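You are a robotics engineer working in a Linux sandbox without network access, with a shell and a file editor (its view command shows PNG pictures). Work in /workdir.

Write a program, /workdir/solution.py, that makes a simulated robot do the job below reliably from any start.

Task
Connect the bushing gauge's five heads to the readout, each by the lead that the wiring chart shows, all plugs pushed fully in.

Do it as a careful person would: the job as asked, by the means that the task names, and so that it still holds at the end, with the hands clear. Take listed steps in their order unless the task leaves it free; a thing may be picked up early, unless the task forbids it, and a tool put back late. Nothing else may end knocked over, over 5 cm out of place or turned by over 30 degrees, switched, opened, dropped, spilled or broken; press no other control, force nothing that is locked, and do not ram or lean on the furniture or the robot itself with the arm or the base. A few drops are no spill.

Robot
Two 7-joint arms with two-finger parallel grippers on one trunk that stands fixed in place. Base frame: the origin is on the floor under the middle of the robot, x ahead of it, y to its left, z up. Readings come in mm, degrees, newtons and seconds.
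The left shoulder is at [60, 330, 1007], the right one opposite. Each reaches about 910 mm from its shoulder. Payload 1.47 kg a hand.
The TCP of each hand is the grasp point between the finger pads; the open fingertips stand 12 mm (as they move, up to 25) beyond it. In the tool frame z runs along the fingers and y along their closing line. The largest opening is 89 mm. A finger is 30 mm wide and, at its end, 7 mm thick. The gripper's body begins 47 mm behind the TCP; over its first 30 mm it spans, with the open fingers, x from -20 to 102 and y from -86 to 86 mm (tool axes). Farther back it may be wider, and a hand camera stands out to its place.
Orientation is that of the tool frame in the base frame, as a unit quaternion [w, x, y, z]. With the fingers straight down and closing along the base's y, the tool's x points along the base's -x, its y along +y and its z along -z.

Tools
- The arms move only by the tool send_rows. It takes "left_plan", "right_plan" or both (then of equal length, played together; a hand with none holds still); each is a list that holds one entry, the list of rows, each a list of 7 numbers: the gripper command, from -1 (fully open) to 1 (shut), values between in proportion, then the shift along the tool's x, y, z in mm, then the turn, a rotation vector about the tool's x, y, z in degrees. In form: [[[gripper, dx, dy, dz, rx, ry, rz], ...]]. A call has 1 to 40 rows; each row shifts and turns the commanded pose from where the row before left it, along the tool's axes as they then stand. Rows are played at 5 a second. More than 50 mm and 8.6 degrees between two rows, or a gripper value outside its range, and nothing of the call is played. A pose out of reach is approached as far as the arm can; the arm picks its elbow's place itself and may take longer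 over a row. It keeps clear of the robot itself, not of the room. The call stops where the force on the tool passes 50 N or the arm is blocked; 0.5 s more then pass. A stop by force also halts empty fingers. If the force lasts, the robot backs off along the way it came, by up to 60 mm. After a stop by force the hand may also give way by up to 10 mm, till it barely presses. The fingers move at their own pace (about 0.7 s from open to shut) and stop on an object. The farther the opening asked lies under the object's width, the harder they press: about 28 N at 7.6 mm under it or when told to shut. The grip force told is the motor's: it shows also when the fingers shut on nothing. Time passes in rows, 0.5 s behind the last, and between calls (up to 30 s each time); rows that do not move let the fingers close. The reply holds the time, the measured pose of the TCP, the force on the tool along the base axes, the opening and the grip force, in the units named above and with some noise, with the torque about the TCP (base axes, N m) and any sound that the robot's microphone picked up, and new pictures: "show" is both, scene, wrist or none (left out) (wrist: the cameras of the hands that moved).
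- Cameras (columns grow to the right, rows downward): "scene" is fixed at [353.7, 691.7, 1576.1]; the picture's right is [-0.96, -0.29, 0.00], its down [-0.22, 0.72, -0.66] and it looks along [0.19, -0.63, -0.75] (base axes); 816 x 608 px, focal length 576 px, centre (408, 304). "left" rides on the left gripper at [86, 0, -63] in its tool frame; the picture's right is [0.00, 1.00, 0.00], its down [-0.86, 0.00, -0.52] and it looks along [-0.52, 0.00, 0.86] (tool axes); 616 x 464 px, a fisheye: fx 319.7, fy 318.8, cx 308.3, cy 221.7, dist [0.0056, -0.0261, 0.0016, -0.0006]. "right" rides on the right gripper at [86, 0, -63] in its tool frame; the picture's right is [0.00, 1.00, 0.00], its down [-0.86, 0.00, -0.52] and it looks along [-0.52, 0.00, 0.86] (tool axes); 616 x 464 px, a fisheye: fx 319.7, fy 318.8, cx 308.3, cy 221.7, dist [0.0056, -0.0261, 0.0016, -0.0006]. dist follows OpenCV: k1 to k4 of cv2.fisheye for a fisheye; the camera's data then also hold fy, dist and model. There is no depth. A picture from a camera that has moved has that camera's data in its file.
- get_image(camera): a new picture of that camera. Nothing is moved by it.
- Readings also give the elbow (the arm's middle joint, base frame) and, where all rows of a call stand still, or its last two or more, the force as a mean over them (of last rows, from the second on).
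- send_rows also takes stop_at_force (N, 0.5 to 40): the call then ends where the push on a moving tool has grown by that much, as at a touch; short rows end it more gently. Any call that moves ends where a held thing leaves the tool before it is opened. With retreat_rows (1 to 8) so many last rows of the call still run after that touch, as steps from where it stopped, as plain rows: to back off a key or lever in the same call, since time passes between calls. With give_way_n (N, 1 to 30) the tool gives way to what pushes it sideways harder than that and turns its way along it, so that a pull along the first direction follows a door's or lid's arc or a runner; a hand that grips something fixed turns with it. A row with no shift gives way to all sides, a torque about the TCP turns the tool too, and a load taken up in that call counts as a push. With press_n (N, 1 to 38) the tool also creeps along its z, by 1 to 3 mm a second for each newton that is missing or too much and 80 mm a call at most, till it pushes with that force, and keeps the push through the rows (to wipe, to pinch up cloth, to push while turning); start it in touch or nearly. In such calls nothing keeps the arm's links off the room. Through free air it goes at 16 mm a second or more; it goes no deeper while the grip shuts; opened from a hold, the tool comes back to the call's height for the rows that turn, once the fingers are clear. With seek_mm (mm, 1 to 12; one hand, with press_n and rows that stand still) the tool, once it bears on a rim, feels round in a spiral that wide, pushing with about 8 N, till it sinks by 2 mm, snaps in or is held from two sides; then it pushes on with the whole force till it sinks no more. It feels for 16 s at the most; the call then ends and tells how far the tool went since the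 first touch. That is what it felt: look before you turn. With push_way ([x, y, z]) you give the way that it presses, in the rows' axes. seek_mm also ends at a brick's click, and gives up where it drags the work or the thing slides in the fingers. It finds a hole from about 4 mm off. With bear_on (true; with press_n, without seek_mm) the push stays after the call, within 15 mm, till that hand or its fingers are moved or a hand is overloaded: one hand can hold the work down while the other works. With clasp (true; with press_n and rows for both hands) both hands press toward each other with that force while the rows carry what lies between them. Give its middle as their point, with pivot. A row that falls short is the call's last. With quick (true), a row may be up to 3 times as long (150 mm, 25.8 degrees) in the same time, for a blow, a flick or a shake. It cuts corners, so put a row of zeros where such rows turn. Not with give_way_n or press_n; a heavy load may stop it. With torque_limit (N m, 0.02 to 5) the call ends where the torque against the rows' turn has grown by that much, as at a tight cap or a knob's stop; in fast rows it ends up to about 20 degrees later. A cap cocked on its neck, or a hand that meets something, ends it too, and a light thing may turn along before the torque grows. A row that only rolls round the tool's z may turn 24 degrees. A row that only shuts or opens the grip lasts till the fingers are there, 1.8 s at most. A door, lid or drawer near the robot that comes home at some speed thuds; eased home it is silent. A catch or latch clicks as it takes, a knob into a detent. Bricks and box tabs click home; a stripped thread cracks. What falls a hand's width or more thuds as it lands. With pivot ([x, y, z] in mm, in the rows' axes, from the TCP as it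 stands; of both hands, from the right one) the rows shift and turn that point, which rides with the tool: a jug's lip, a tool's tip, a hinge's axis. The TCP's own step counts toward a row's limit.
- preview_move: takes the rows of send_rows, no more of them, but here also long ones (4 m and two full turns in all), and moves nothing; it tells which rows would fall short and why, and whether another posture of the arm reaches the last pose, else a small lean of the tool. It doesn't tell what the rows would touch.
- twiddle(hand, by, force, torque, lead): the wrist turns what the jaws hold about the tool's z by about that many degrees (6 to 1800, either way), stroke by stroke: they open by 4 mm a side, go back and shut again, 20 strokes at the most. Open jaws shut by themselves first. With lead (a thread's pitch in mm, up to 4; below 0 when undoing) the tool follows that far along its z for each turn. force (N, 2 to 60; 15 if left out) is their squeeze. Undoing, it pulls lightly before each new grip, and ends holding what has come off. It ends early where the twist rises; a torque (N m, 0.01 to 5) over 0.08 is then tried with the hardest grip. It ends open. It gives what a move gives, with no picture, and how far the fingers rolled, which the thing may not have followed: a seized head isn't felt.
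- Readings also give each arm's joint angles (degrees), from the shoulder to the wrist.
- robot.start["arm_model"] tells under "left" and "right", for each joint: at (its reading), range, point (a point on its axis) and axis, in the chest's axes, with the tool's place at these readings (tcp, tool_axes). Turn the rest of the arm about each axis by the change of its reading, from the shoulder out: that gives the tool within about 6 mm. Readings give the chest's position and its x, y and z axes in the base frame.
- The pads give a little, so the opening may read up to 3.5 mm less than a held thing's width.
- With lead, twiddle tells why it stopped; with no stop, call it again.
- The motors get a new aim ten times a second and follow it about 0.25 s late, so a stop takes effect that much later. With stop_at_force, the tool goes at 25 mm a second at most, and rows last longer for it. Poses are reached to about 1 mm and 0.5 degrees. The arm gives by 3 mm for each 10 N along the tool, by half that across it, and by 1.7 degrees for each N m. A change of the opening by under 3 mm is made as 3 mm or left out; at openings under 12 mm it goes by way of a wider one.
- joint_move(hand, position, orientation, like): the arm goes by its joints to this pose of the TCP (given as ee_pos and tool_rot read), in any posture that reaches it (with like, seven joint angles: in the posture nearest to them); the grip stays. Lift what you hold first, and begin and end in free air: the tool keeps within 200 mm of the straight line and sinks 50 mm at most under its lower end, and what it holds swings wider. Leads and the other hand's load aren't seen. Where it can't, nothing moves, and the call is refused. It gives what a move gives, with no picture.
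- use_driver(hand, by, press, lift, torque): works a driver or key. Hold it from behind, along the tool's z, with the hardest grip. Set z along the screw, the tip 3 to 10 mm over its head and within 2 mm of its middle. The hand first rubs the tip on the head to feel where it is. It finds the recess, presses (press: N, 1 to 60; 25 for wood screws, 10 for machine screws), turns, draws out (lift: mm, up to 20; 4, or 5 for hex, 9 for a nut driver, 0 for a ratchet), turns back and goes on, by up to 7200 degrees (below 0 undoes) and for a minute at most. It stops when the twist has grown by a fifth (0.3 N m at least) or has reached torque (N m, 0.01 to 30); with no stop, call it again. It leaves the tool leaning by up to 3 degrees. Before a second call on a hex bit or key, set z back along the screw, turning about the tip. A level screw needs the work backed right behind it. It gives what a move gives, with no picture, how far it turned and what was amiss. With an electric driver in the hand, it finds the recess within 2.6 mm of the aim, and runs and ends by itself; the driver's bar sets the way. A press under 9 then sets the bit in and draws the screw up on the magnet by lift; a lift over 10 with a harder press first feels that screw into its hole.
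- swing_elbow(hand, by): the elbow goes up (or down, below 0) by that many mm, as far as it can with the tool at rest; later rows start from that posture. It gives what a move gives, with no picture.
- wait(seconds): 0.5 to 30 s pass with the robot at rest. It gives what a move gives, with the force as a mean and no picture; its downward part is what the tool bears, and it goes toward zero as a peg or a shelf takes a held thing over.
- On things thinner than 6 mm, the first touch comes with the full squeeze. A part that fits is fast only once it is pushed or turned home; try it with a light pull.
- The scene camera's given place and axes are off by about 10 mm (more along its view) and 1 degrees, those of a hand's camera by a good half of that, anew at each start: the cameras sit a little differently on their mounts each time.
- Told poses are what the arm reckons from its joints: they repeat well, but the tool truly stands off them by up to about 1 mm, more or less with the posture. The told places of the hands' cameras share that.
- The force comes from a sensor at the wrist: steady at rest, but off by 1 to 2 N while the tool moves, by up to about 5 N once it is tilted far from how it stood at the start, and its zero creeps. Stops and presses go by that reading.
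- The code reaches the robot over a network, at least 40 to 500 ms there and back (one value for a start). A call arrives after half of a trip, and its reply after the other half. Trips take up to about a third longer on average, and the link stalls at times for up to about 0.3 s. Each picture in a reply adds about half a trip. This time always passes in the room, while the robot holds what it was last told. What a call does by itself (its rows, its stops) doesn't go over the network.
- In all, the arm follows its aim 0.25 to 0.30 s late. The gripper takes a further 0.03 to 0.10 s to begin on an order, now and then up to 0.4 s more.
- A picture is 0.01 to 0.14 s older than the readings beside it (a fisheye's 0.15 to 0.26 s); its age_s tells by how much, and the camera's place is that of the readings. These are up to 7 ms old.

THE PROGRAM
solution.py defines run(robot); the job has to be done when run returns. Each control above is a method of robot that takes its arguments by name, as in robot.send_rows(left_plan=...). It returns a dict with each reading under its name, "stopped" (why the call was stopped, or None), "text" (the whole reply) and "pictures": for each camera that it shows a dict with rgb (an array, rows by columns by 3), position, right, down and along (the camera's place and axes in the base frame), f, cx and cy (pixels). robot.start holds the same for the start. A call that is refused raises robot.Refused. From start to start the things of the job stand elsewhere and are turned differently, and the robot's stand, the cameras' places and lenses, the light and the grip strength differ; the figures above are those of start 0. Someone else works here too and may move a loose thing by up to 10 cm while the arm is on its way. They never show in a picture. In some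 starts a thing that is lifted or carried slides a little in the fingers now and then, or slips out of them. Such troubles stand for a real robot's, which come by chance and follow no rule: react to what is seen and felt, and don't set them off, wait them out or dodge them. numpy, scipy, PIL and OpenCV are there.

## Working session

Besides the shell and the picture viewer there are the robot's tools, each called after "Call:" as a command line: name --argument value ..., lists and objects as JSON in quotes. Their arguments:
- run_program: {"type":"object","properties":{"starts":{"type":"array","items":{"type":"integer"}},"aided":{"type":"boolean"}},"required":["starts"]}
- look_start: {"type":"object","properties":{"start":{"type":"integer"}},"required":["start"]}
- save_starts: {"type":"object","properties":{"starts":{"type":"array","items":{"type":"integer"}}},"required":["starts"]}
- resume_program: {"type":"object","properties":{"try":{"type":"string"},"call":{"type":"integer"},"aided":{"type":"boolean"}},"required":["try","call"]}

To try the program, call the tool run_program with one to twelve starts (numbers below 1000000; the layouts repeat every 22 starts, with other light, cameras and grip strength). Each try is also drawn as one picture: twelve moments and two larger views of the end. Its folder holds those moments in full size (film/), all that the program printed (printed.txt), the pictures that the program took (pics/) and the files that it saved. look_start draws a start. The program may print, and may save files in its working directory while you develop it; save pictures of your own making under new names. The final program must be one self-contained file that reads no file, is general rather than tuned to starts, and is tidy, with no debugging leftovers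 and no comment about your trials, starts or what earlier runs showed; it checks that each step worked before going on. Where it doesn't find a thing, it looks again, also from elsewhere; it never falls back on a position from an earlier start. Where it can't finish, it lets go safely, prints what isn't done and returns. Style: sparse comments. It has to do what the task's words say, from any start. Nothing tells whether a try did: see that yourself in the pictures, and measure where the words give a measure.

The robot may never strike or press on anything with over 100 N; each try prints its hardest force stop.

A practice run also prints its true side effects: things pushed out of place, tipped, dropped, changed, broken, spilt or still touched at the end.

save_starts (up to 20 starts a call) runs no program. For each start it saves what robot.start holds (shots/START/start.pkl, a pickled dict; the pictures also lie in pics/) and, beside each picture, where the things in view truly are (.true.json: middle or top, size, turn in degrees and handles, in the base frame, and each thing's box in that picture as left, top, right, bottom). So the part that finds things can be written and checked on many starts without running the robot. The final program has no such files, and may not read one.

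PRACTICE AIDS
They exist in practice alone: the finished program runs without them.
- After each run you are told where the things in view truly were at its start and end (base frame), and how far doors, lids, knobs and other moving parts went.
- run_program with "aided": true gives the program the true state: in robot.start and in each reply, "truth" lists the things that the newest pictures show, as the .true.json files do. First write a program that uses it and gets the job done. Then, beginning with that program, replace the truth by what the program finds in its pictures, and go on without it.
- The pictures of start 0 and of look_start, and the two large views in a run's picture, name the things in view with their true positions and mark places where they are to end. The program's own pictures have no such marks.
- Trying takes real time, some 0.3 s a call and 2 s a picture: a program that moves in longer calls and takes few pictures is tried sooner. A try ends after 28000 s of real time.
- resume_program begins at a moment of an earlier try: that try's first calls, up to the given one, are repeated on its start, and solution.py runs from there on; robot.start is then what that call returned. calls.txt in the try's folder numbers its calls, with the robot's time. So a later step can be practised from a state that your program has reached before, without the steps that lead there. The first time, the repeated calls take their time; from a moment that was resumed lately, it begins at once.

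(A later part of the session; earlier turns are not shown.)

```bash
cd /workdir && sed -n 1,480p solution.py
```

```text
"""Wire the bushing gauge's five heads to the readout as the wiring chart shows.

Lengths are in mm, angles in degrees and forces in N, all in the base frame.
"""
import contextlib
import itertools

import cv2
import numpy as np
from scipy import ndimage
from scipy.optimize import least_squares, linear_sum_assignment
from scipy.spatial.transform import Rotation

UP = np.array([0.0, 0.0, 1.0])
FINGERS_DOWN = np.diag([-1.0, 1.0, -1.0])
COLOURS = ("red", "yellow", "green", "blue", "white")

BENCH_HEIGHT = 740.0  # nominal; each hand feels for the true height
SOCKET_PITCH = 45.0
SOCKET_HEIGHT = 40.5
BARREL_RADIUS = 6.5
BARREL_HALF = 15.0
BOOT_END = -25.0  # along a plug, from the middle of its barrel
PIN_END = 24.5
CORD_THICKNESS = 4.6
FINGER_REACH = 25.0  # fingertips beyond the TCP when nearly shut
MAX_OPENING = 89.0


class Failure(Exception):
    """A step that did not work."""


def unit(v):
    return v / np.linalg.norm(v, axis=-1, keepdims=True)


def heading(yaw):
    return np.array([np.cos(np.radians(yaw)), np.sin(np.radians(yaw)), 0.0])


def yaw_of(v):
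    return float(np.degrees(np.arctan2(v[1], v[0])))


def wrap(angle):
    return (angle + 180.0) % 360.0 - 180.0


def attitude(yaw=0.0, pitch=0.0, roll=0.0):
    """Tool axes: fingers down and camera behind, then rolled, pitched forward and yawed."""
    return Rotation.from_euler("ZYX", [yaw, -pitch, roll], degrees=True).as_matrix() @ FINGERS_DOWN


def disc(radius):
    y, x = np.ogrid[-int(radius):int(radius) + 1, -int(radius):int(radius) + 1]
    return (x * x + y * y <= radius * radius).astype(np.uint8)


# ---------------------------------------------------------------- pictures

class View:
    """A hand camera's picture; mount is the camera's error (shift, turn) in its own axes."""

    def __init__(self, picture, mount=np.zeros(6)):
        self.picture = picture
        self.rgb = np.ascontiguousarray(picture["rgb"], np.float32)
        axes = np.array([picture["right"], picture["down"], picture["along"]], float).T
        self.position = np.asarray(picture["position"], float) + axes @ mount[:3]
        self.axes = axes @ Rotation.from_rotvec(mount[3:], degrees=True).as_matrix()
        self.focal = np.array([picture["f"], picture["fy"]])
        self.centre = np.array([picture["cx"], picture["cy"]])

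    def project(self, points):
        p = (np.asarray(points, float) - self.position) @ self.axes
        radius = np.hypot(p[..., 0], p[..., 1]) + 1e-9
        angle = np.minimum(np.arctan2(radius, p[..., 2]), 1.5)
        k, a = self.picture["dist"], angle * angle
        bent = angle * (1 + a * (k[0] + a * (k[1] + a * (k[2] + a * k[3]))))
        return self.centre + self.focal * p[..., :2] * (bent / radius)[..., None]

    def sample(self, points):
        return cv2.remap(self.rgb, self.project(points).astype(np.float32), None, cv2.INTER_LINEAR)


def grid(centre, right, down, width, height, step):
    """Points on a rectangle in space, laid out like a picture."""
    u = np.arange(-round(width / 2 / step), round(width / 2 / step) + 1) * step
    v = np.arange(-round(height / 2 / step), round(height / 2 / step) + 1) * step
    return centre + u[None, :, None] * right + v[:, None, None] * down


# ---------------------------------------------------------------- sockets

class Panel:
    """A row of five sockets, numbered from the left; yaw is the way into them."""

    def __init__(self, centre, yaw):
        self.centre, self.yaw = np.asarray(centre, float), yaw
        self.inward, self.right = heading(yaw), heading(yaw - 90)
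        self.sockets = self.centre + np.arange(-2, 3)[:, None] * SOCKET_PITCH * self.right

    def point(self, out=0.0, right=0.0, up=0.0):
        return self.centre - out * self.inward + right * self.right + up * UP


def hole_contrast(grey, step):
    """How much each place looks like a dark hole with a lighter nut all round it."""
    n = int(6 / step) + 1
    y, x = np.mgrid[-n:n + 1, -n:n + 1] * step
    radius, sector = np.hypot(x, y), np.floor(np.arctan2(y, x) / (np.pi / 4)) % 8

    def mean(mask):
        return np.log(cv2.filter2D(grey, -1, (mask / mask.sum()).astype(np.float32)).clip(0) + 10)

    ring = np.array([mean((radius > 3.6) & (radius < 5.8) & (sector == k)) for k in range(8)])
    return (ring.min(0) + ring.mean(0)) / 2 - mean(radius < 2.0) - 0.5 * ring.std(0)


def find_panels(view):
    """Rows of five evenly spaced holes on upright faces ahead of the camera, best first."""
    ahead = unit(view.axes[:, 2] * [1, 1, 0])
    rows = []
    for distance in (170, 220, 285, 370):
        middle = view.position + distance * ahead
        middle[2] = BENCH_HEIGHT + SOCKET_HEIGHT
        points = grid(middle, np.cross(ahead, UP), -UP, 2.4 * distance, 0.3 * distance + 40, 0.7)
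        score = hole_contrast(view.sample(points).mean(2), 0.7)
        peaks = np.argwhere((score == ndimage.maximum_filter(score, 15)) & (score > 0.08))
        peaks = peaks[np.argsort(-score[tuple(peaks.T)])[:70]]
        strength = np.minimum(score[tuple(peaks.T)], 0.6)
        rays = points[tuple(peaks.T)] - view.position
        level = rays / -rays[:, 2:]
        for i, j in itertools.combinations(range(len(peaks)), 2):
            span = level[j] - level[i]
            drop = 4 * SOCKET_PITCH / np.linalg.norm(span)
            centre = drop * (level[i] + level[j]) / 2
            if abs(unit(span) @ ahead) > 0.5 or not 0.8 < centre @ ahead / distance < 1.25:
                continue
            if abs(view.position[2] - drop - BENCH_HEIGHT - SOCKET_HEIGHT) > 20:
                continue
            wanted = unit(level[i] + np.linspace(0, 1, 5)[:, None] * span)
            miss = np.linalg.norm(wanted[:, None] - unit(rays), axis=2) * distance
            if miss.min(1).max() < 1.5:
                inward = np.cross(UP, span) * np.sign(np.cross(UP, span) @ ahead)
                found = strength[miss.argmin(1)]
                rows.append((found.mean() + found.min(), Panel(view.position + centre, yaw_of(inward))))
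    panels = []
    for quality, panel in sorted(rows, key=lambda row: -row[0]):
        if quality > 0.6 and all(abs((panel.centre - p.centre) @ p.right) > 200 for p in panels):
            panels.append(panel)
    return panels


def find_hole(view, socket, right, reach):
    """The pixel of the hole that lies within reach of where a socket is expected, or None."""
    points = grid(socket, right, -UP, 2 * reach + 14, 2 * reach + 14, 0.25)
    grey = view.sample(points).mean(2)
    if (grey == 0).mean() > 0.1:
        return None
    score = hole_contrast(grey, 0.25)
    score[np.linalg.norm(points - socket, axis=2) > reach] = 0
    if score.max() < 0.15:
        return None
    hole = points[np.unravel_index(score.argmax(), score.shape)]
    for _ in range(4):
        radius = np.linalg.norm(points - hole, axis=2)
        dark, light = np.median(grey[radius < 1.8]), np.median(grey[(radius > 3.8) & (radius < 5.5)])
        weight = np.clip((0.75 * light + 0.25 * dark - grey) / (0.5 * (light - dark) + 1e-6), 0, 1) * (radius < 4)
        if weight.sum() < 50:
            return None
        hole = np.tensordot(weight, points, 2) / weight.sum()
    return view.project(hole)


def fit_panel(pictures, panel):
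    """Fit the panel's place and the camera's mount error together to pictures from several sides."""
    x = np.r_[np.zeros(6), panel.centre, panel.yaw]

    def residuals(x):
        sockets = Panel(x[6:9], x[9]).sockets
        errors = [(View(picture, x[:6]).project(sockets[list(holes)]) - list(holes.values())).ravel()
                  for picture, holes in seen if holes]
        return np.concatenate(errors + [x[:3] / 10, x[3:6] / 1.2])

    for count, reach in [(k + 1, 13) for k in range(len(pictures))] + [(len(pictures), 3)]:
        panel, seen = Panel(x[6:9], x[9]), []
        for picture in pictures[:count]:
            view = View(picture, x[:6])
            holes = {k: find_hole(view, socket, panel.right, reach) for k, socket in enumerate(panel.sockets)}
            seen.append((picture, {k: pixel for k, pixel in holes.items() if pixel is not None}))
        if sum(len(holes) for _, holes in seen) < 3:
            raise Failure("the sockets were not seen")
        x = least_squares(residuals, x, loss="cauchy", f_scale=1.0).x
    if sum(len(holes) >= 3 for _, holes in seen) < len(pictures) - 2 or np.median(np.abs(residuals(x))) > 1:
        raise Failure("the pictures of the sockets do not agree")
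    return Panel(x[6:9], x[9]), x[:6]



# ---------------------------------------------------------------- leads

HUES = {"red": (335, 25), "yellow": (30, 72), "green": (85, 168), "blue": (190, 250)}
CHROMA = {"red": 1.9, "yellow": 2.0, "green": 0.95, "blue": 1.45}  # in units of the bench's brightness


def ramp(x, low, high):
    return np.clip((x - low) / (high - low), 0, 1)


def colour_shares(rgb, ground):
    """For each lead colour, how much each pixel shows it against the colour of the ground."""
    balanced = (rgb / ground).astype(np.float32)
    headroom = np.clip(250 / ground.max(-1), 1.15, 2.1)  # contrasts shrink in a bright picture
    hue, saturation, value = cv2.split(cv2.cvtColor(balanced, cv2.COLOR_RGB2HSV))
    vivid = ramp(saturation, 0.16, 0.3)
    shares = {"white": ramp((balanced.min(-1) - 1) / (headroom - 1), 0.27, 0.82) * (1 - vivid)}
    for name, (low, high) in HUES.items():
        strength = ramp(saturation * value / (CHROMA[name] * headroom), 0.07, 0.24)
        shares[name] = strength * vivid * ((hue - low) % 360 <= (high - low) % 360)
    return shares


def mend_glare(shares, rgb, step):
    """Give the middle of the yellow lead its colour back where a bright picture has washed it out to white."""
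    outline = (shares["yellow"] > 0.25).astype(np.uint8)
    glare = cv2.morphologyEx(outline, cv2.MORPH_CLOSE, disc(5.5 / step)).astype(bool) & (rgb[..., :2].min(2) > 245)
    patches, count = ndimage.label(shares["white"] > 0.5)
    enclosed = np.r_[True, ndimage.mean(glare, patches, range(1, count + 1)) > 0.5]
    shares["yellow"][glare] = 1
    shares["white"][glare & enclosed[patches]] = 0


class Plug:
    """A plug: the middle of its barrel and the way that its pin points."""

    def __init__(self, colour, centre, yaw):
        self.colour, self.centre, self.yaw = colour, np.asarray(centre, float), yaw
        self.axis = heading(yaw)
        self.misfit = 0.0

    def local(self, points):
        """Level coordinates along and across the plug."""
        return (points - self.centre) @ self.axis, (points - self.centre) @ heading(self.yaw + 90)

    def mismatch(self, other):
        """How far the ends of this barrel lie from those of another."""
        return max(np.linalg.norm(self.centre - other.centre + end * (self.axis - other.axis))
                   for end in (-BARREL_HALF, BARREL_HALF))

    def distance(self, points):
        """Distance from the plug's surface, taken as a cylinder from boot to pin."""
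        offset = points - self.centre
        station = np.clip(offset @ self.axis, BOOT_END, PIN_END - BARREL_RADIUS)
        return np.linalg.norm(offset - station[..., None] * self.axis, axis=-1) - BARREL_RADIUS

    def covers(self, points):
        """Which points lie under the boot, the barrel or the pin."""
        along, across = self.local(points)
        radius = np.where(np.abs(along) < BARREL_HALF, BARREL_RADIUS, 3.5)
        return (along > BOOT_END) & (along < PIN_END) & (np.abs(across) < radius)

    def outline(self, eye, rays, radius, start, end):
        """How far inside a cylinder on the plug's axis each ray passes."""
        offset = eye - self.centre
        along, offset_along = rays @ self.axis, offset @ self.axis
        across, offset_across = rays - along[..., None] * self.axis, offset - offset_along * self.axis
        slant = np.sqrt(1 - along ** 2)
        nearest = -(across @ offset_across) / slant ** 2
        miss = np.linalg.norm(offset_across + nearest[..., None] * across, axis=-1)
        station = offset_along + nearest * along
        chord = np.sqrt(np.maximum(radius ** 2 - miss ** 2, 0)) * np.abs(along)
        return np.minimum(radius - miss, chord + slant * np.minimum(station - start, end - station))

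    def painted(self, eye, rays, blur):
        """How much of the lead's colour each ray would meet."""
        barrel, boot, cord = (ramp(self.outline(eye, rays, *part), -blur, blur) for part in (
            (BARREL_RADIUS + 0.5, -BARREL_HALF, BARREL_HALF), (4.0, BOOT_END, -BARREL_HALF), (2.3, -60, BOOT_END)))
        if (eye - self.centre) @ self.axis < -BARREL_HALF:
            return np.maximum(cord, barrel * (1 - boot))
        return np.maximum(barrel, cord * (1 - boot))


class Bench:
    """The bench top, the boxes on it and the plugs that are seated in them."""

    BOX_HALF_WIDTH, BOX_DEPTH, BOX_HEIGHT = 125.0, 165.0, 72.0
    FRONT = 245.0  # from the boxes to the bench's edge

    def __init__(self, panels, height, seated):
        self.panels, self.height, self.seated = panels, height, seated

    def ahead_of_boxes(self, points):
        return (self.panels[0].centre - points) @ self.panels[0].inward

    def box_distance(self, points):
        """Distance from the nearest box."""
        above = (points[..., 2] - self.height - self.BOX_HEIGHT).clip(0)
        distances = []
        for panel in self.panels:
            offset = points - panel.point(-self.BOX_DEPTH / 2)
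            distances.append(np.hypot((np.abs(offset @ panel.inward) - self.BOX_DEPTH / 2).clip(0),
                                      (np.abs(offset @ panel.right) - self.BOX_HALF_WIDTH).clip(0)))
        return np.hypot(np.min(distances, axis=0), above)

    def clearance(self, points):
        return min([self.box_distance(points).min()] + [plug.distance(points).min() for plug in self.seated.values()])

    def in_sight(self, eye, points):
        """Where points over the bench are hidden neither by a box nor by a seated plug."""
        climb = (eye - points) / (eye[2] - points[..., 2:])
        free = self.ahead_of_boxes(points) < self.FRONT
        for rise in (-7, 15, 40, 64, 110):
            ground = (points + climb * rise) * [1, 1, 0]
            free &= self.box_distance(ground) > 2
        for plug in self.seated.values():
            free &= plug.outline(eye, unit(points - eye), BARREL_RADIUS + 2, BOOT_END, BARREL_HALF + 2) < 0
        return free


class Plan:
    """A picture laid out on a level above the bench, with the leads' colours picked out."""

    def __init__(self, view, bench, centre, yaw, width, depth, step, level=BARREL_RADIUS):
        self.view, self.step = view, step
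        centre = np.array([centre[0], centre[1], bench.height + level])
        self.points = grid(centre, heading(yaw - 90), -heading(yaw), width, depth, step)
        self.rays = unit(self.points - view.position)
        self.rgb = view.sample(self.points)
        self.seen = self.rgb.max(2) > 0
        if level < SOCKET_HEIGHT:
            self.seen &= bench.in_sight(view.position, self.points)
        else:
            self.seen &= bench.box_distance(self.points) > 4
        lit = self.rgb[self.seen & (self.rgb.max(2) > 30)]
        if len(lit) < 100:
            raise Failure("the bench is not in view")
        ground = np.median(lit, axis=0) + 1
        relative = self.rgb / ground
        grey = np.where(self.seen & (relative.max(2) > 0.45), relative.min(2), 1).astype(np.float32)
        coarse = ndimage.percentile_filter(grey[::int(4 / step), ::int(4 / step)], 45, 13)
        ground = ground * cv2.resize(cv2.blur(coarse, (5, 5)), grey.shape[::-1]).clip(0.6, 1.6)[..., None]
        self.shares = {name: share * self.seen for name, share in colour_shares(self.rgb, ground).items()}
        mend_glare(self.shares, self.rgb, step)
        self.dark = ramp((self.rgb / ground).max(2), 0.75, 0.4) * self.seen

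    def at(self, layer, points):
        """A layer's values at points on the plan's level; 0 off the plan."""
        origin = self.points[0, 0]
        axes = np.array([self.points[1, 0] - origin, self.points[0, 1] - origin]) / self.step ** 2
        cells = np.moveaxis((points - origin) @ axes.T, -1, 0)
        return ndimage.map_coordinates(layer.astype(np.float32), cells, order=1)

    def others(self, colour):
        return np.max([share for name, share in self.shares.items() if name != colour], axis=0)

    def room(self, taken):
        """The distance from each place to the nearest that is taken or not seen."""
        return ndimage.distance_transform_edt(np.pad(self.seen & ~taken, 1))[1:-1, 1:-1] * self.step

    def tail(self, plug):
        """How clearly a black boot and a cord follow on the barrel's rear end."""
        boot = self.at(self.dark, plug.centre - np.arange(18, 26)[:, None] * plug.axis).mean()
        ways = np.array([heading(plug.yaw + bend) for bend in range(-30, 31, 6)])
        cords = plug.centre + BOOT_END * plug.axis - np.arange(5, 30)[:, None, None] * ways
        return boot + self.at(self.shares[plug.colour], cords).mean(0).max()

    def fit(self, placed, start, blurs=(2.0, 0.8), surplus=1.0):
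        """The plug placed(x) that matches best, or None. Its own colour beside it counts against it by surplus."""
        x, plug = np.array(start, float), placed(start)
        own, covered = self.shares[plug.colour], self.others(plug.colour)
        for blur in blurs:
            along, across = plug.local(self.points)
            near = (np.abs(along + 4) < 33) & (np.abs(across) < 14) & self.seen
            if near.sum() * self.step ** 2 < 500:
                return None
            rays, shown, weight = self.rays[near], own[near], 1 - 0.8 * covered[near]
            fit = least_squares(lambda x: weight * (placed(x).painted(self.view.position, rays, blur) - shown),
                                x, max_nfev=15, xtol=1e-5)
            x, plug = fit.x, placed(fit.x)
        painted = plug.painted(self.view.position, rays, blur)
        errors = np.maximum(fit.fun, -surplus * fit.fun)
        plug.misfit = float((errors ** 2).sum() / (weight ** 2 * painted).sum().clip(1))
        return plug if (painted * shown).sum() * self.step ** 2 > 150 and plug.misfit < 0.4 else None

    def refit(self, plug, **options):
        """A lying plug moved and turned to where the picture shows it, or None."""
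        return self.fit(lambda x: Plug(plug.colour, [x[0], x[1], plug.centre[2]], 3 * x[2]),
                        [*plug.centre[:2], plug.yaw / 3], **options)

    def plugs(self, colour):
        """The plugs of this colour that lie on the bench, best match first."""
        own = self.shares[colour].astype(np.float32)
        filled = cv2.morphologyEx(own, cv2.MORPH_CLOSE, disc(4 / self.step))
        thick = cv2.morphologyEx((filled > 0.5).astype(np.uint8), cv2.MORPH_OPEN, disc(4.5 / self.step))
        labels, count = ndimage.label(thick)
        found = []
        for k in range(1, count + 1):
            blob = self.points[labels == k]
            if not 120 < len(blob) * self.step ** 2 < 1500:
                continue
            yaw = yaw_of(np.linalg.eigh(np.cov(blob[:, :2].T))[1][:, 1])
            fits = [plug for plug in (self.refit(Plug(colour, blob.mean(0), yaw + turn)) for turn in (0, 180)) if plug]
            for plug in fits:
                plug.misfit -= 0.2 * self.tail(plug)
            found += sorted(fits, key=lambda plug: plug.misfit)[:1]
        return sorted((plug for plug in found if plug.misfit < 0.25), key=lambda plug: plug.misfit)


# ---------------------------------------------------------------- grasps

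GRIP_OFFSET = -8.0  # fingers this far back on the barrel stay clear of the box when the plug is home
FINGER_HALF_WIDTH = 15.0
FINGER_THICKNESS = 7.0
WIDE, NARROW = 22.0, 18.0
PARTING = (15.5, 28.0, 40.0)  # openings by which the fingers work their way down between cords


def hand_hull(opening):
    """Points on the outside of the gripper, in tool axes."""
    back = np.arange(0.0, 73.0, 4.0)
    half = opening / 2 + np.interp(back, [0, 55, 59, 72], [FINGER_THICKNESS, 37, 47, 52])
    fingers = [(x, side * y, FINGER_REACH - b) for b, y in zip(back, half) for side in (-1, 1) for x in (-15, 0, 15)]
    body = [(x, side * y, -45) for x, y in ((-20, 45), (20, 45), (60, 30), (102, 28)) for side in (-1, 0, 1)]
    return np.array(fingers + body)


class Grasp:
    """A pose for the open fingers round a lying plug. The hand may lean aside, or stay above a cord."""

    def __init__(self, plug, offset=GRIP_OFFSET, lean=0.0, opening=WIDE, raised=0.0):
        self.plug, self.offset, self.lean, self.opening, self.raised = plug, offset, lean, opening, raised
        self.axes = attitude(plug.yaw, 0, lean)
        self.tips = max(raised, (opening / 2 + FINGER_THICKNESS) * abs(np.sin(np.radians(lean))))
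        self.depth = (BARREL_RADIUS - self.tips) / np.cos(np.radians(lean))
        self.position = plug.centre + offset * plug.axis + (self.depth - FINGER_REACH) * self.axes[:, 2]
        self.firm = self.depth > 4.5 and abs(offset - GRIP_OFFSET) < 3

    def on(self, plug):
        return Grasp(plug, self.offset, self.lean, self.opening, self.raised)

    def pose(self, back=0.0):
        return self.position - back * self.axes[:, 2], self.axes

    def clearance(self, bench):
        hull = self.position + hand_hull(self.opening) @ self.axes.T
        way_in = hull[:6] - np.arange(5, 50, 5)[:, None, None] * self.axes[:, 2]
        return bench.clearance(np.concatenate([hull, way_in.reshape(-1, 3)]))

    def footprint(self, inner=1.0, outer=None):
        """Points on the level of the plug that the fingers land on and sweep over, or a band of them on each side."""
        along = self.offset + np.arange(-FINGER_HALF_WIDTH - 1, FINGER_HALF_WIDTH + 2)
        across = np.arange(inner, outer or self.opening / 2 + FINGER_THICKNESS + 1.5)
        across = np.r_[-across, across]
        return self.plug.centre + along[:, None, None] * self.plug.axis + across[:, None] * heading(self.plug.yaw + 90)


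class Clutter:
    """The cords and the other plugs that lie round a plug or on it."""

    def __init__(self, plan, plug):
        self.plan = plan
        along, across = plug.local(plan.points)
        itself = (along > -50) & (along < PIN_END + 4) & (np.abs(across) < BARREL_RADIUS + 4)
        self.near = (along > -80) & (along < PIN_END) & (np.abs(across) < np.where(along < BOOT_END, 8, 18))
        self.cords, self.plugs = np.zeros_like(itself), np.zeros_like(itself)
        for colour in COLOURS:
            patches = ndimage.label((plan.shares[colour] > 0.5) & ~(itself & (colour == plug.colour)))[0]
            self.cords |= (patches > 0) & np.isin(patches, patches[~itself])  # what is all on the plug is a glint
            for other in plan.plugs(colour):
                if np.linalg.norm(other.centre - plug.centre) > 10:
                    self.plugs |= other.covers(plan.points)

    def area(self, layer, points):
        return float(self.plan.at(layer, points).sum())

    def entangles(self, colours):
        """Whether a cord of one of these colours lies at the plug or across its cord close behind it."""
        cords = self.cords & self.near
        return any((self.plan.shares[colour][cords] > 0.5).sum() * self.plan.step ** 2 > 12 for colour in colours)
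```

```bash
cd /workdir && sed -n 480,920p solution.py
```

```text
        return any((self.plan.shares[colour][cords] > 0.5).sum() * self.plan.step ** 2 > 12 for colour in colours)


def least_lean(plug, offset, opening, bench, limit):
    """The most upright grasp that keeps the hand off the boxes and the seated plugs, or None."""
    for lean in sorted(np.arange(-limit, limit + 1, 2.5), key=abs):
        grasp = Grasp(plug, offset, lean, opening)
        if grasp.clearance(bench) > (3 if abs(lean) < 15 else 1.5):
            return grasp
    return None


def choose_grasp(clutter, plug, bench):
    """The best way to take hold of a lying plug, or None."""
    options = []
    for offset, opening in itertools.product((GRIP_OFFSET, -4, -12, 0, -16, 5, -20, 10, 15, 19), (WIDE, NARROW)):
        grasp = least_lean(plug, offset, opening, bench, 10 if opening == WIDE else 22.5)
        if grasp is None:
            continue
        cost = 0.1 * abs(offset - GRIP_OFFSET) + 0.005 * grasp.lean ** 2 + 0.1 * (WIDE - opening)
        # a cord on the barrel's flank can be wiped aside, one across its top hardly
        cost += 0.04 * clutter.area(clutter.cords, grasp.footprint(0.5, BARREL_RADIUS + 1))
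        cost += 0.7 * clutter.area(clutter.cords, grasp.footprint(0.5, 2))
        landing = grasp.footprint()
        cords = clutter.area(clutter.cords, landing)
        if cords > 6:
            if abs(grasp.lean) > 10:
                continue
            cost += 2 + 0.002 * cords
            cost += 0.03 * clutter.area(clutter.plugs, landing)
            grasp = Grasp(plug, offset, grasp.lean, opening, CORD_THICKNESS)
            landing = grasp.footprint(outer=PARTING[0] / 2 + FINGER_THICKNESS + 1)
        options.append((cost + 0.5 * clutter.area(clutter.plugs, landing), grasp))
    cost, grasp = min(options, key=lambda option: option[0], default=(np.inf, None))
    return grasp if cost < 15 else None


def choose_roll(plug, bench):
    """Where shut fingertips can roll a plug away from a box: their pose and their stroke, or None."""
    ways = [heading(bench.panels[0].yaw + turn) for turn in (180, 90, -90)]
    way = max(ways, key=lambda way: bench.box_distance(plug.centre + 10 * way))
    distance = bench.box_distance(plug.centre)
    if distance > 65 or abs(way @ plug.axis) > 0.75:
        return None
    axes = attitude(yaw_of(-way))
    for lead in np.arange(-11.0, 14.5, 0.5):
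        position = plug.centre + lead * way + (BARREL_RADIUS + FINGER_REACH) * UP
        stroke = 2 * (FINGER_HALF_WIDTH + 2 - lead) * way  # a rolling barrel goes half as far as the fingers
        hull = position + hand_hull(0) @ axes.T
        if bench.clearance(hull + np.linspace(0, 1, 6)[:, None, None] * stroke) > np.clip(distance - 7, 1, 4):
            return position, axes, stroke
    return None


def choose_pinch(plan, allowed, colour, end, bench, tried):
    """A clear place to pinch a lead's cord near its loose end, and the way along the cord to that end."""
    own = plan.shares[colour]
    inside = ndimage.distance_transform_edt(own > 0.5) * plan.step
    from_barrel = ndimage.distance_transform_edt(np.pad(inside < 5, 1))[1:-1, 1:-1] * plan.step
    middle = allowed & (inside > 1.2) & (inside > ndimage.maximum_filter(inside, 5) - 0.3) & (from_barrel > 25)
    middle &= (np.linalg.norm(plan.points - end, axis=2) < 300) & (bench.ahead_of_boxes(plan.points) < bench.FRONT - 15)
    others = np.maximum(plan.others(colour), from_barrel < 8)
    ways = np.array([heading(yaw) for yaw in range(0, 180, 6)])
    options = []
    for point in plan.points[middle][::max(1, middle.sum() // 80)]:
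        straight = plan.at(own, point + np.arange(-14, 15, 2)[:, None, None] * ways).mean(0)
        way = ways[straight.argmax()] * np.copysign(1, ways[straight.argmax()] @ (end - point))
        for turn in (0, 180):
            stand_in = Plug(colour, [*point[:2], bench.height + BARREL_RADIUS], yaw_of(way) + turn)
            grasp = least_lean(stand_in, 0, NARROW, bench, 5)
            if grasp and straight.max() > 0.7:
                cost = 0.03 * np.linalg.norm(point - end) + 0.005 * turn
                cost += 3 * sum(np.linalg.norm(point - place) < 25 for place in tried)
                cost += 0.03 * (plan.at(others, grasp.footprint()).sum() + plan.at(own, grasp.footprint(8)).sum())
                options.append((cost, grasp, way))
    if not options:
        raise Failure(f"the {colour} cord cannot be pinched")
    return min(options, key=lambda option: option[0])[1:]


def clear_spot(clutter, plug, bench, natural_yaw):
    """A place nearby where the plug can lie free, so that upright fingers get a firm grip."""
    plan = clutter.plan
    room = plan.room(clutter.cords | clutter.plugs)
    spots = []
    for turn in (0, -20, 20, -40, 40):
        yaw = plug.yaw + turn
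        centres = grid(plug.centre, heading(yaw), heading(yaw + 90), 180, 220, 5).reshape(-1, 3)
        centres = centres[(bench.box_distance(centres) > 50) & (bench.ahead_of_boxes(centres) < bench.FRONT - 30)]
        free = plan.at(room, centres[:, None] + np.arange(-30, 21, 5)[:, None] * heading(yaw)).min(1)
        shift = centres - plug.centre
        cost = (0.02 * np.linalg.norm(shift, axis=1) + 0.02 * (shift @ plug.axis).clip(0) + 0.02 * abs(turn)
                + 0.005 * abs(wrap(yaw - natural_yaw)) + 0.3 * (28 - free).clip(0) + 0.5 * (20 - free).clip(0)
                + 0.05 * (bench.ahead_of_boxes(centres) - bench.FRONT + 70).clip(0))
        spots += [(c, centre, yaw) for c, centre in zip(cost, centres)]
    for _, centre, yaw in sorted(spots, key=lambda spot: spot[0]):
        spot = Plug(plug.colour, centre, yaw)
        if Grasp(spot).clearance(bench) > 8:
            return spot
    raise Failure(f"there is no clear place for the {plug.colour} plug")


# ---------------------------------------------------------------- wiring chart

def lettering(grey):
    """Darkness of the ink on a light ground."""
    return (1 - grey / np.percentile(grey, 85).clip(1)).astype(np.float32)


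def read_labels(view, panel):
    """Pictures of the words above the five sockets, cut to their extent."""
    words = []
    for socket in panel.sockets:
        ink = lettering(view.sample(grid(socket + 20 * UP, panel.right, -UP, 41, 12.5, 0.25)).mean(2))
        rows, columns = np.nonzero(ink > 0.45 * ink.max())
        words.append(ink[max(rows.min() - 3, 0):rows.max() + 4, max(columns.min() - 3, 0):columns.max() + 4])
    return words


def chart_bars(rgb):
    """Left and right ends of the four vividly coloured leads drawn on the chart, top one first."""
    grey = rgb.min(2)
    paper = np.median(rgb[grey >= np.percentile(grey, 92)], axis=0)
    hue, saturation, value = cv2.split(cv2.cvtColor((rgb / paper).astype(np.float32), cv2.COLOR_RGB2HSV))
    candidates = []
    for colour, (low, high) in HUES.items():
        mask = ((hue - low) % 360 <= (high - low) % 360) & (saturation * value > 0.17) & (saturation > 0.25)
        labels, count = ndimage.label(cv2.morphologyEx(mask.astype(np.uint8), cv2.MORPH_OPEN, disc(1)))
        bars = []
        for k in np.argsort(-np.bincount(labels.ravel())[1:])[:6]:
            pixels = np.argwhere(labels == k + 1)[:, ::-1]
            if len(pixels) < 200:
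                break
            middle, way = pixels.mean(0), np.linalg.eigh(np.cov(pixels.T))[1][:, 1]
            way = way * np.sign(way[0])
            ends = np.percentile((pixels - middle) @ way, [0.3, 99.7])
            if way[0] > 0.85 and (ends[1] - ends[0]) ** 2 > 6 * len(pixels):
                bars.append((colour, middle + ends[:, None] * way))
        candidates.append(bars)

    def scatter(bars):
        ends = np.array([bar for _, bar in bars])
        return ends[..., 0].std(0).sum() / np.ptp(ends[..., 0], axis=1).mean()

    best = min(itertools.product(*candidates), key=scatter, default=None)
    if best is None or scatter(best) > 0.3:
        raise Failure("the wiring chart was not seen")
    return sorted(best, key=lambda bar: bar[1][:, 1].mean())


def likeness(word, field):
    """The best correlation of a label's word, at any size, with a field of the chart."""
    def at(width, height):
        sized = cv2.resize(word, (width, height), interpolation=cv2.INTER_AREA)
        return cv2.matchTemplate(field, sized, cv2.TM_CCOEFF_NORMED).max(), width, height

    _, width, height = max(at(w, h) for w in range(48, 110, 3) for h in (18, 21, 24, 27))
    return max(at(width + w, height + h) for w in range(-2, 3) for h in range(-2, 3))[0]


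def assign(words, fields):
    """Which label each field names, the worst of these matches, and the lead over the next best choice."""
    scores = np.array([[likeness(word, field) for word in words] for field in fields])
    orders = np.array(list(itertools.permutations(range(5))))
    totals = scores[range(5), orders].sum(1)
    second, first = np.argsort(totals)[-2:]
    return orders[first], scores[range(5), orders[first]].min(), totals[first] - totals[second]


def read_chart(view, gauge_words, readout_words):
    """For each lead's colour, the numbers of its gauge socket and its readout socket."""
    right, down, along = view.axes.T
    rgb = view.sample(grid(view.position + 500 * along, -right, -down, 1500, 900, 1.0))
    bars = chart_bars(rgb)
    ends = np.concatenate([bar for _, bar in bars])
    readings = []
    for white in range(5):
        colours = [colour for colour, _ in bars]
        colours.insert(white, "white")
        places = np.array([[x, 20.0 + 40 * row] for row in range(5) if row != white for x in (125, 345)])
        flatten = cv2.findHomography(ends, places)[0]
        if flatten is None or np.abs(cv2.perspectiveTransform(ends[None], flatten) - places).max() > 5:
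            continue
        sheet = cv2.GaussianBlur(cv2.warpPerspective(rgb.mean(2), flatten, (470, 200)), (0, 0), 1.0)
        heads, channels = (assign(words, [lettering(sheet[40 * row:40 * row + 40, x:x + 128]) for row in range(5)])
                           for words, x in ((gauge_words, 0), (readout_words, 342)))
        if min(heads[1], channels[1]) > 0.72 and min(heads[2], channels[2]) > 0.04:
            readings.append((heads[1] + channels[1], dict(zip(colours, zip(heads[0].tolist(), channels[0].tolist())))))
    if not readings:
        raise Failure("the wiring chart could not be read")
    return max(readings, key=lambda reading: reading[0])[1]


# ---------------------------------------------------------------- motion

class Hand:
    """One arm with its gripper and camera."""

    CAMERA = np.array([86.0, 0.0, -63.0])
    LOOKING_DOWN = [-55, 25, 85, 112, -25, 70, -137]  # postures that keep the wrist well bent
    LOOKING_AHEAD = [-45, 45, 80, 125, -80, 55, -100]
    PARKED = {"left": (500.0, 400.0, 980.0), "right": (500.0, -260.0, 980.0)}  # a wall stands close on the right

    def __init__(self, robot, side):
        self.robot, self.side = robot, side
        self.outward = 1 if side == "left" else -1
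        self.mount = np.zeros(6)
        self.take(robot.start)
        self.grip = self.command_for(self.read("opening"))

    def read(self, name):
        return np.asarray(self.reply[f"{self.side}_{name}"], float)

    def take(self, reply):
        self.reply = reply
        self.position = self.read("ee_pos")
        self.axes = Rotation.from_quat(np.roll(self.read("tool_rot"), -1)).as_matrix()

    @staticmethod
    def command_for(opening):
        return float(np.clip(1 - 2 * opening / MAX_OPENING, -1, 1))

    def reachable_yaw(self, yaw):
        """The yaw counted the way that this wrist can turn."""
        return self.outward * ((self.outward * yaw + 40) % 360 - 40)

    def send(self, rows, **options):
        try:
            self.take(self.robot.send_rows(**{f"{self.side}_plan": [rows]}, **options))
        except self.robot.Refused as refusal:
            raise Failure(f"a move of the {self.side} hand was refused: {refusal}") from refusal
        return self.reply["stopped"]

    def heard_snap(self):
        return "snap" in self.reply["text"]

    def still(self, count):
        return [[self.grip, 0, 0, 0, 0, 0, 0] for _ in range(count)]

    def rows_to(self, poses, step):
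        rows, position, axes = [], self.position, self.axes
        for goal, goal_axes in poses:
            start, end = (self.reachable_yaw(yaw_of(a[:, 1]) - 90) for a in (axes, goal_axes))
            tilts = [Rotation.from_euler("z", -yaw, degrees=True) * Rotation.from_matrix(a)
                     for yaw, a in ((start, axes), (end, goal_axes))]
            tilt = (tilts[0].inv() * tilts[1]).as_rotvec(degrees=True)
            count = int(max(np.linalg.norm(goal - position) / step, (abs(end - start) + np.linalg.norm(tilt)) / 8)) + 1
            shift = (goal - position) / count
            for share in np.arange(1, count + 1) / count:
                turned = (Rotation.from_euler("z", start + share * (end - start), degrees=True) * tilts[0]
                          * Rotation.from_rotvec(share * tilt, degrees=True)).as_matrix()
                turn = Rotation.from_matrix(axes.T @ turned).as_rotvec(degrees=True)
                rows.append([self.grip, *map(float, axes.T @ shift), *map(float, turn)])
                axes = turned
            position = goal
        return rows

    def move(self, *poses, step=40.0, settle=1, **options):
        """Go straight through poses (position, axes). Returns why the hand was stopped, if it was."""
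        rows = self.rows_to(poses, step) + self.still(settle)
        for first in range(0, len(rows), 40):
            last = first + 40 >= len(rows)
            if self.send(rows[first:first + 40], **{k: v for k, v in options.items() if last or k != "show"}):
                break
        return self.reply["stopped"]

    def go(self, *poses, **options):
        """Move through free air and make sure that the hand arrived."""
        position, axes = poses[-1]
        for way in (poses, poses[-1:]):
            if self.move(*way, **options):
                raise Failure(f"the {self.side} hand was stopped on its way")
            askew = np.degrees(Rotation.from_matrix(self.axes.T @ axes).magnitude())
            if np.linalg.norm(self.position - position) < 4 and askew < 2.3:
                return
        raise Failure(f"the {self.side} hand did not reach {np.round(position)}")

    def shift(self, by, **options):
        return self.move((self.position + by, self.axes), **options)

    def touch(self, by, force=3.0, step=0.8):
        """Creep on until something pushes back. Returns whether it did."""
        return bool(self.shift(by, step=step, stop_at_force=force))

    def look(self, *poses):
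        """A picture from the last of poses, or from here."""
        if self.move(*(poses or [(self.position, self.axes)]), settle=3, show="wrist"):
            raise Failure(f"the {self.side} hand was stopped on its way")
        return View(self.reply["pictures"][self.side], self.mount)

    def camera_at(self, position, yaw, pitch=0.0):
        axes = attitude(yaw, pitch)
        return position - axes @ self.CAMERA, axes

    def open_to(self, opening):
        self.grip = self.command_for(opening)
        self.send(self.still(2))

    def rise(self, height):
        """Go straight up clear of the sockets, then on up to that height within easy reach."""
        x, y, z = self.position
        if z < height:
            clear = np.clip(BENCH_HEIGHT + 120, z, height)
            self.move((np.array([x, y, clear]), self.axes), (np.array([min(x, 580), y, height]), self.axes))

    def swing_to(self, position, axes, posture):
        """Move by the joints to a pose, in the posture nearest to the given one. Returns whether it arrived."""
        turn = np.roll(Rotation.from_matrix(axes).as_quat(), 1)
        try:
            self.take(self.robot.joint_move(hand=self.side, position=position.tolist(), orientation=turn.tolist(),
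                                            like=posture))
        except self.robot.Refused:
            return False
        return not self.reply["stopped"]

    def reset_at(self, position, axes, posture=LOOKING_DOWN):
        """Go as near as it can to a pose high above the bench, and stand there with the elbow out."""
        self.rise(BENCH_HEIGHT + 220)
        if not self.swing_to(position, axes, posture):
            self.move((position, axes))
            self.swing_to(self.position, self.axes, posture)

    def park(self):
        self.reset_at(np.array(self.PARKED[self.side]), attitude(10 * self.outward))


# ---------------------------------------------------------------- one box and its hand

def first_success(action, choices):
    """Try action on each of choices until it works."""
    for choice in choices[:-1]:
        with contextlib.suppress(Failure):
            return action(choice)
    return action(choices[-1])


class Station:
    """A hand and the box whose sockets it serves."""

    # camera places: out from the box, outward along it, up; then yaw and pitch
    CALIBRATION_VIEWS = ((170, 0, 65, 0, 45), (190, 70, 100, 0, 22), (140, 0, 170, 0, 0),
                         (145, -130, 100, 42, 22), (115, -115, 150, 70, 0))
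    OVERVIEWS = ((220, 70, 260), (150, 220, 240), (170, -80, 240), (90, 0, 240))
    CARRY_HEIGHT = 85.0
    SNAG = 4.0  # a caught cord must stop the hand before it can pull a seated plug out
    TRIES = 12
    BORDER = -160.0  # midway between the boxes; far beyond it a hand would meet the other arm

    def __init__(self, hand, name):
        self.hand, self.name = hand, name
        self.panel = self.words = self.bench = None
        self.sockets = {}  # by the lead's colour
        self.loose = {}  # the plugs last seen on the bench, by colour
        self.tries = dict.fromkeys(COLOURS, 0)
        self.fumbles = dict.fromkeys(COLOURS, 0)  # failed tries in a row
        self.flush = {}  # the gap that each plug showed when it had just been pushed home
        self.pinched = []  # places where a pinch of a cord has been tried
        self.held = None  # the middle of the held plug, in tool axes
        self.taken = None  # the grasp by which that plug was taken

    def point(self, out, outward, up):
        return self.panel.point(out, -self.hand.outward * outward, up)

    def outwardness(self, point):
        return (self.panel.centre - point) @ self.panel.right * self.hand.outward

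    def own_side(self, plan):
        return self.outwardness(plan.points) > self.BORDER

    def home(self, colour):
        """A plug as it stands when it is fully in this colour's socket."""
        socket = self.panel.sockets[self.sockets[colour]]
        return Plug(colour, socket - BARREL_HALF * self.panel.inward, self.panel.yaw)

    def pending(self):
        return [colour for colour in self.sockets if (self.name, colour) not in self.bench.seated]

    def to_do(self):
        return [colour for colour in self.pending() if self.tries[colour] < self.TRIES]

    # ------------------------------------------------------------ measuring

    def locate(self, eye, accept):
        """Find the box from eye, measure its sockets and the camera's mount, and read its labels."""
        hand = self.hand
        hand.reset_at(*hand.camera_at(np.array(eye, float), 0, 29), hand.LOOKING_AHEAD)
        self.panel = next(filter(accept, find_panels(hand.look())), None)
        if self.panel is None:
            raise Failure(f"the {self.name} was not found")
        pictures = [hand.look(hand.camera_at(self.point(*place), self.panel.yaw + hand.outward * yaw, pitch)).picture
                    for *place, yaw, pitch in self.CALIBRATION_VIEWS]
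        self.panel, hand.mount = fit_panel(pictures, self.panel)
        self.words = read_labels(View(pictures[0], hand.mount), self.panel)

    def stand_at(self, place):
        hand = self.hand
        position, axes = hand.camera_at(self.point(*place), self.panel.yaw + 10 * hand.outward)
        if np.linalg.norm(hand.position - position) > 5:
            hand.reset_at(position, axes)

    def stand_by(self):
        self.stand_at(self.OVERVIEWS[0])

    def overview(self, place, **options):
        self.stand_at(place)
        middle = self.point(90, place[1], 0)
        return Plan(self.hand.look(), self.bench, middle, self.panel.yaw, 720, 320, 1.0, **options)

    def feel_bench(self, place):
        """Touch the bench where it is bare, to learn its height as this arm reckons it."""
        hand, bench = self.hand, self.bench
        plan = self.overview(place)
        room = plan.room(plan.others(None) > 0.5)
        cost = np.linalg.norm(plan.points - self.point(120, 120, 0), axis=2) + 20 * (35 - room).clip(0)
        cost[bench.ahead_of_boxes(plan.points) < 80] = np.inf
        spot = plan.points[np.unravel_index(cost.argmin(), cost.shape)]
        grasp = Grasp(Plug(None, spot, self.panel.yaw + 90 * hand.outward), offset=0)
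        hand.grip = hand.command_for(WIDE)
        hand.go(grasp.pose(100), grasp.pose(25))
        hand.move(grasp.pose(9), step=5, stop_at_force=5)
        touched = hand.touch(-16 * UP)
        height = hand.position[2] - FINGER_REACH
        hand.shift(60 * UP, step=15)
        if not touched or abs(height - bench.height) > 5:
            raise Failure("the bench was not felt where it was seen")
        bench.height = height
        self.panel = Panel([*self.panel.centre[:2], height + SOCKET_HEIGHT], self.panel.yaw)

    # ------------------------------------------------------------ finding

    def own_plug(self, plan, colour):
        """This side's plug of a lead, if the plan shows it."""
        plugs = [plug for plug in plan.plugs(colour) if self.outwardness(plug.centre) > self.BORDER - 60][:2]
        if len(plugs) == 1 and all(plug.colour != colour for plug in self.bench.seated.values()):
            points_inward = plugs[0].axis @ self.panel.right * self.hand.outward > 0
            if points_inward and self.outwardness(plugs[0].centre) < -125:
                return None
        return max(plugs, key=lambda plug: self.outwardness(plug.centre), default=None)

    def survey(self):
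        """Find this side's loose plugs, from further places if some are not seen at once."""
```

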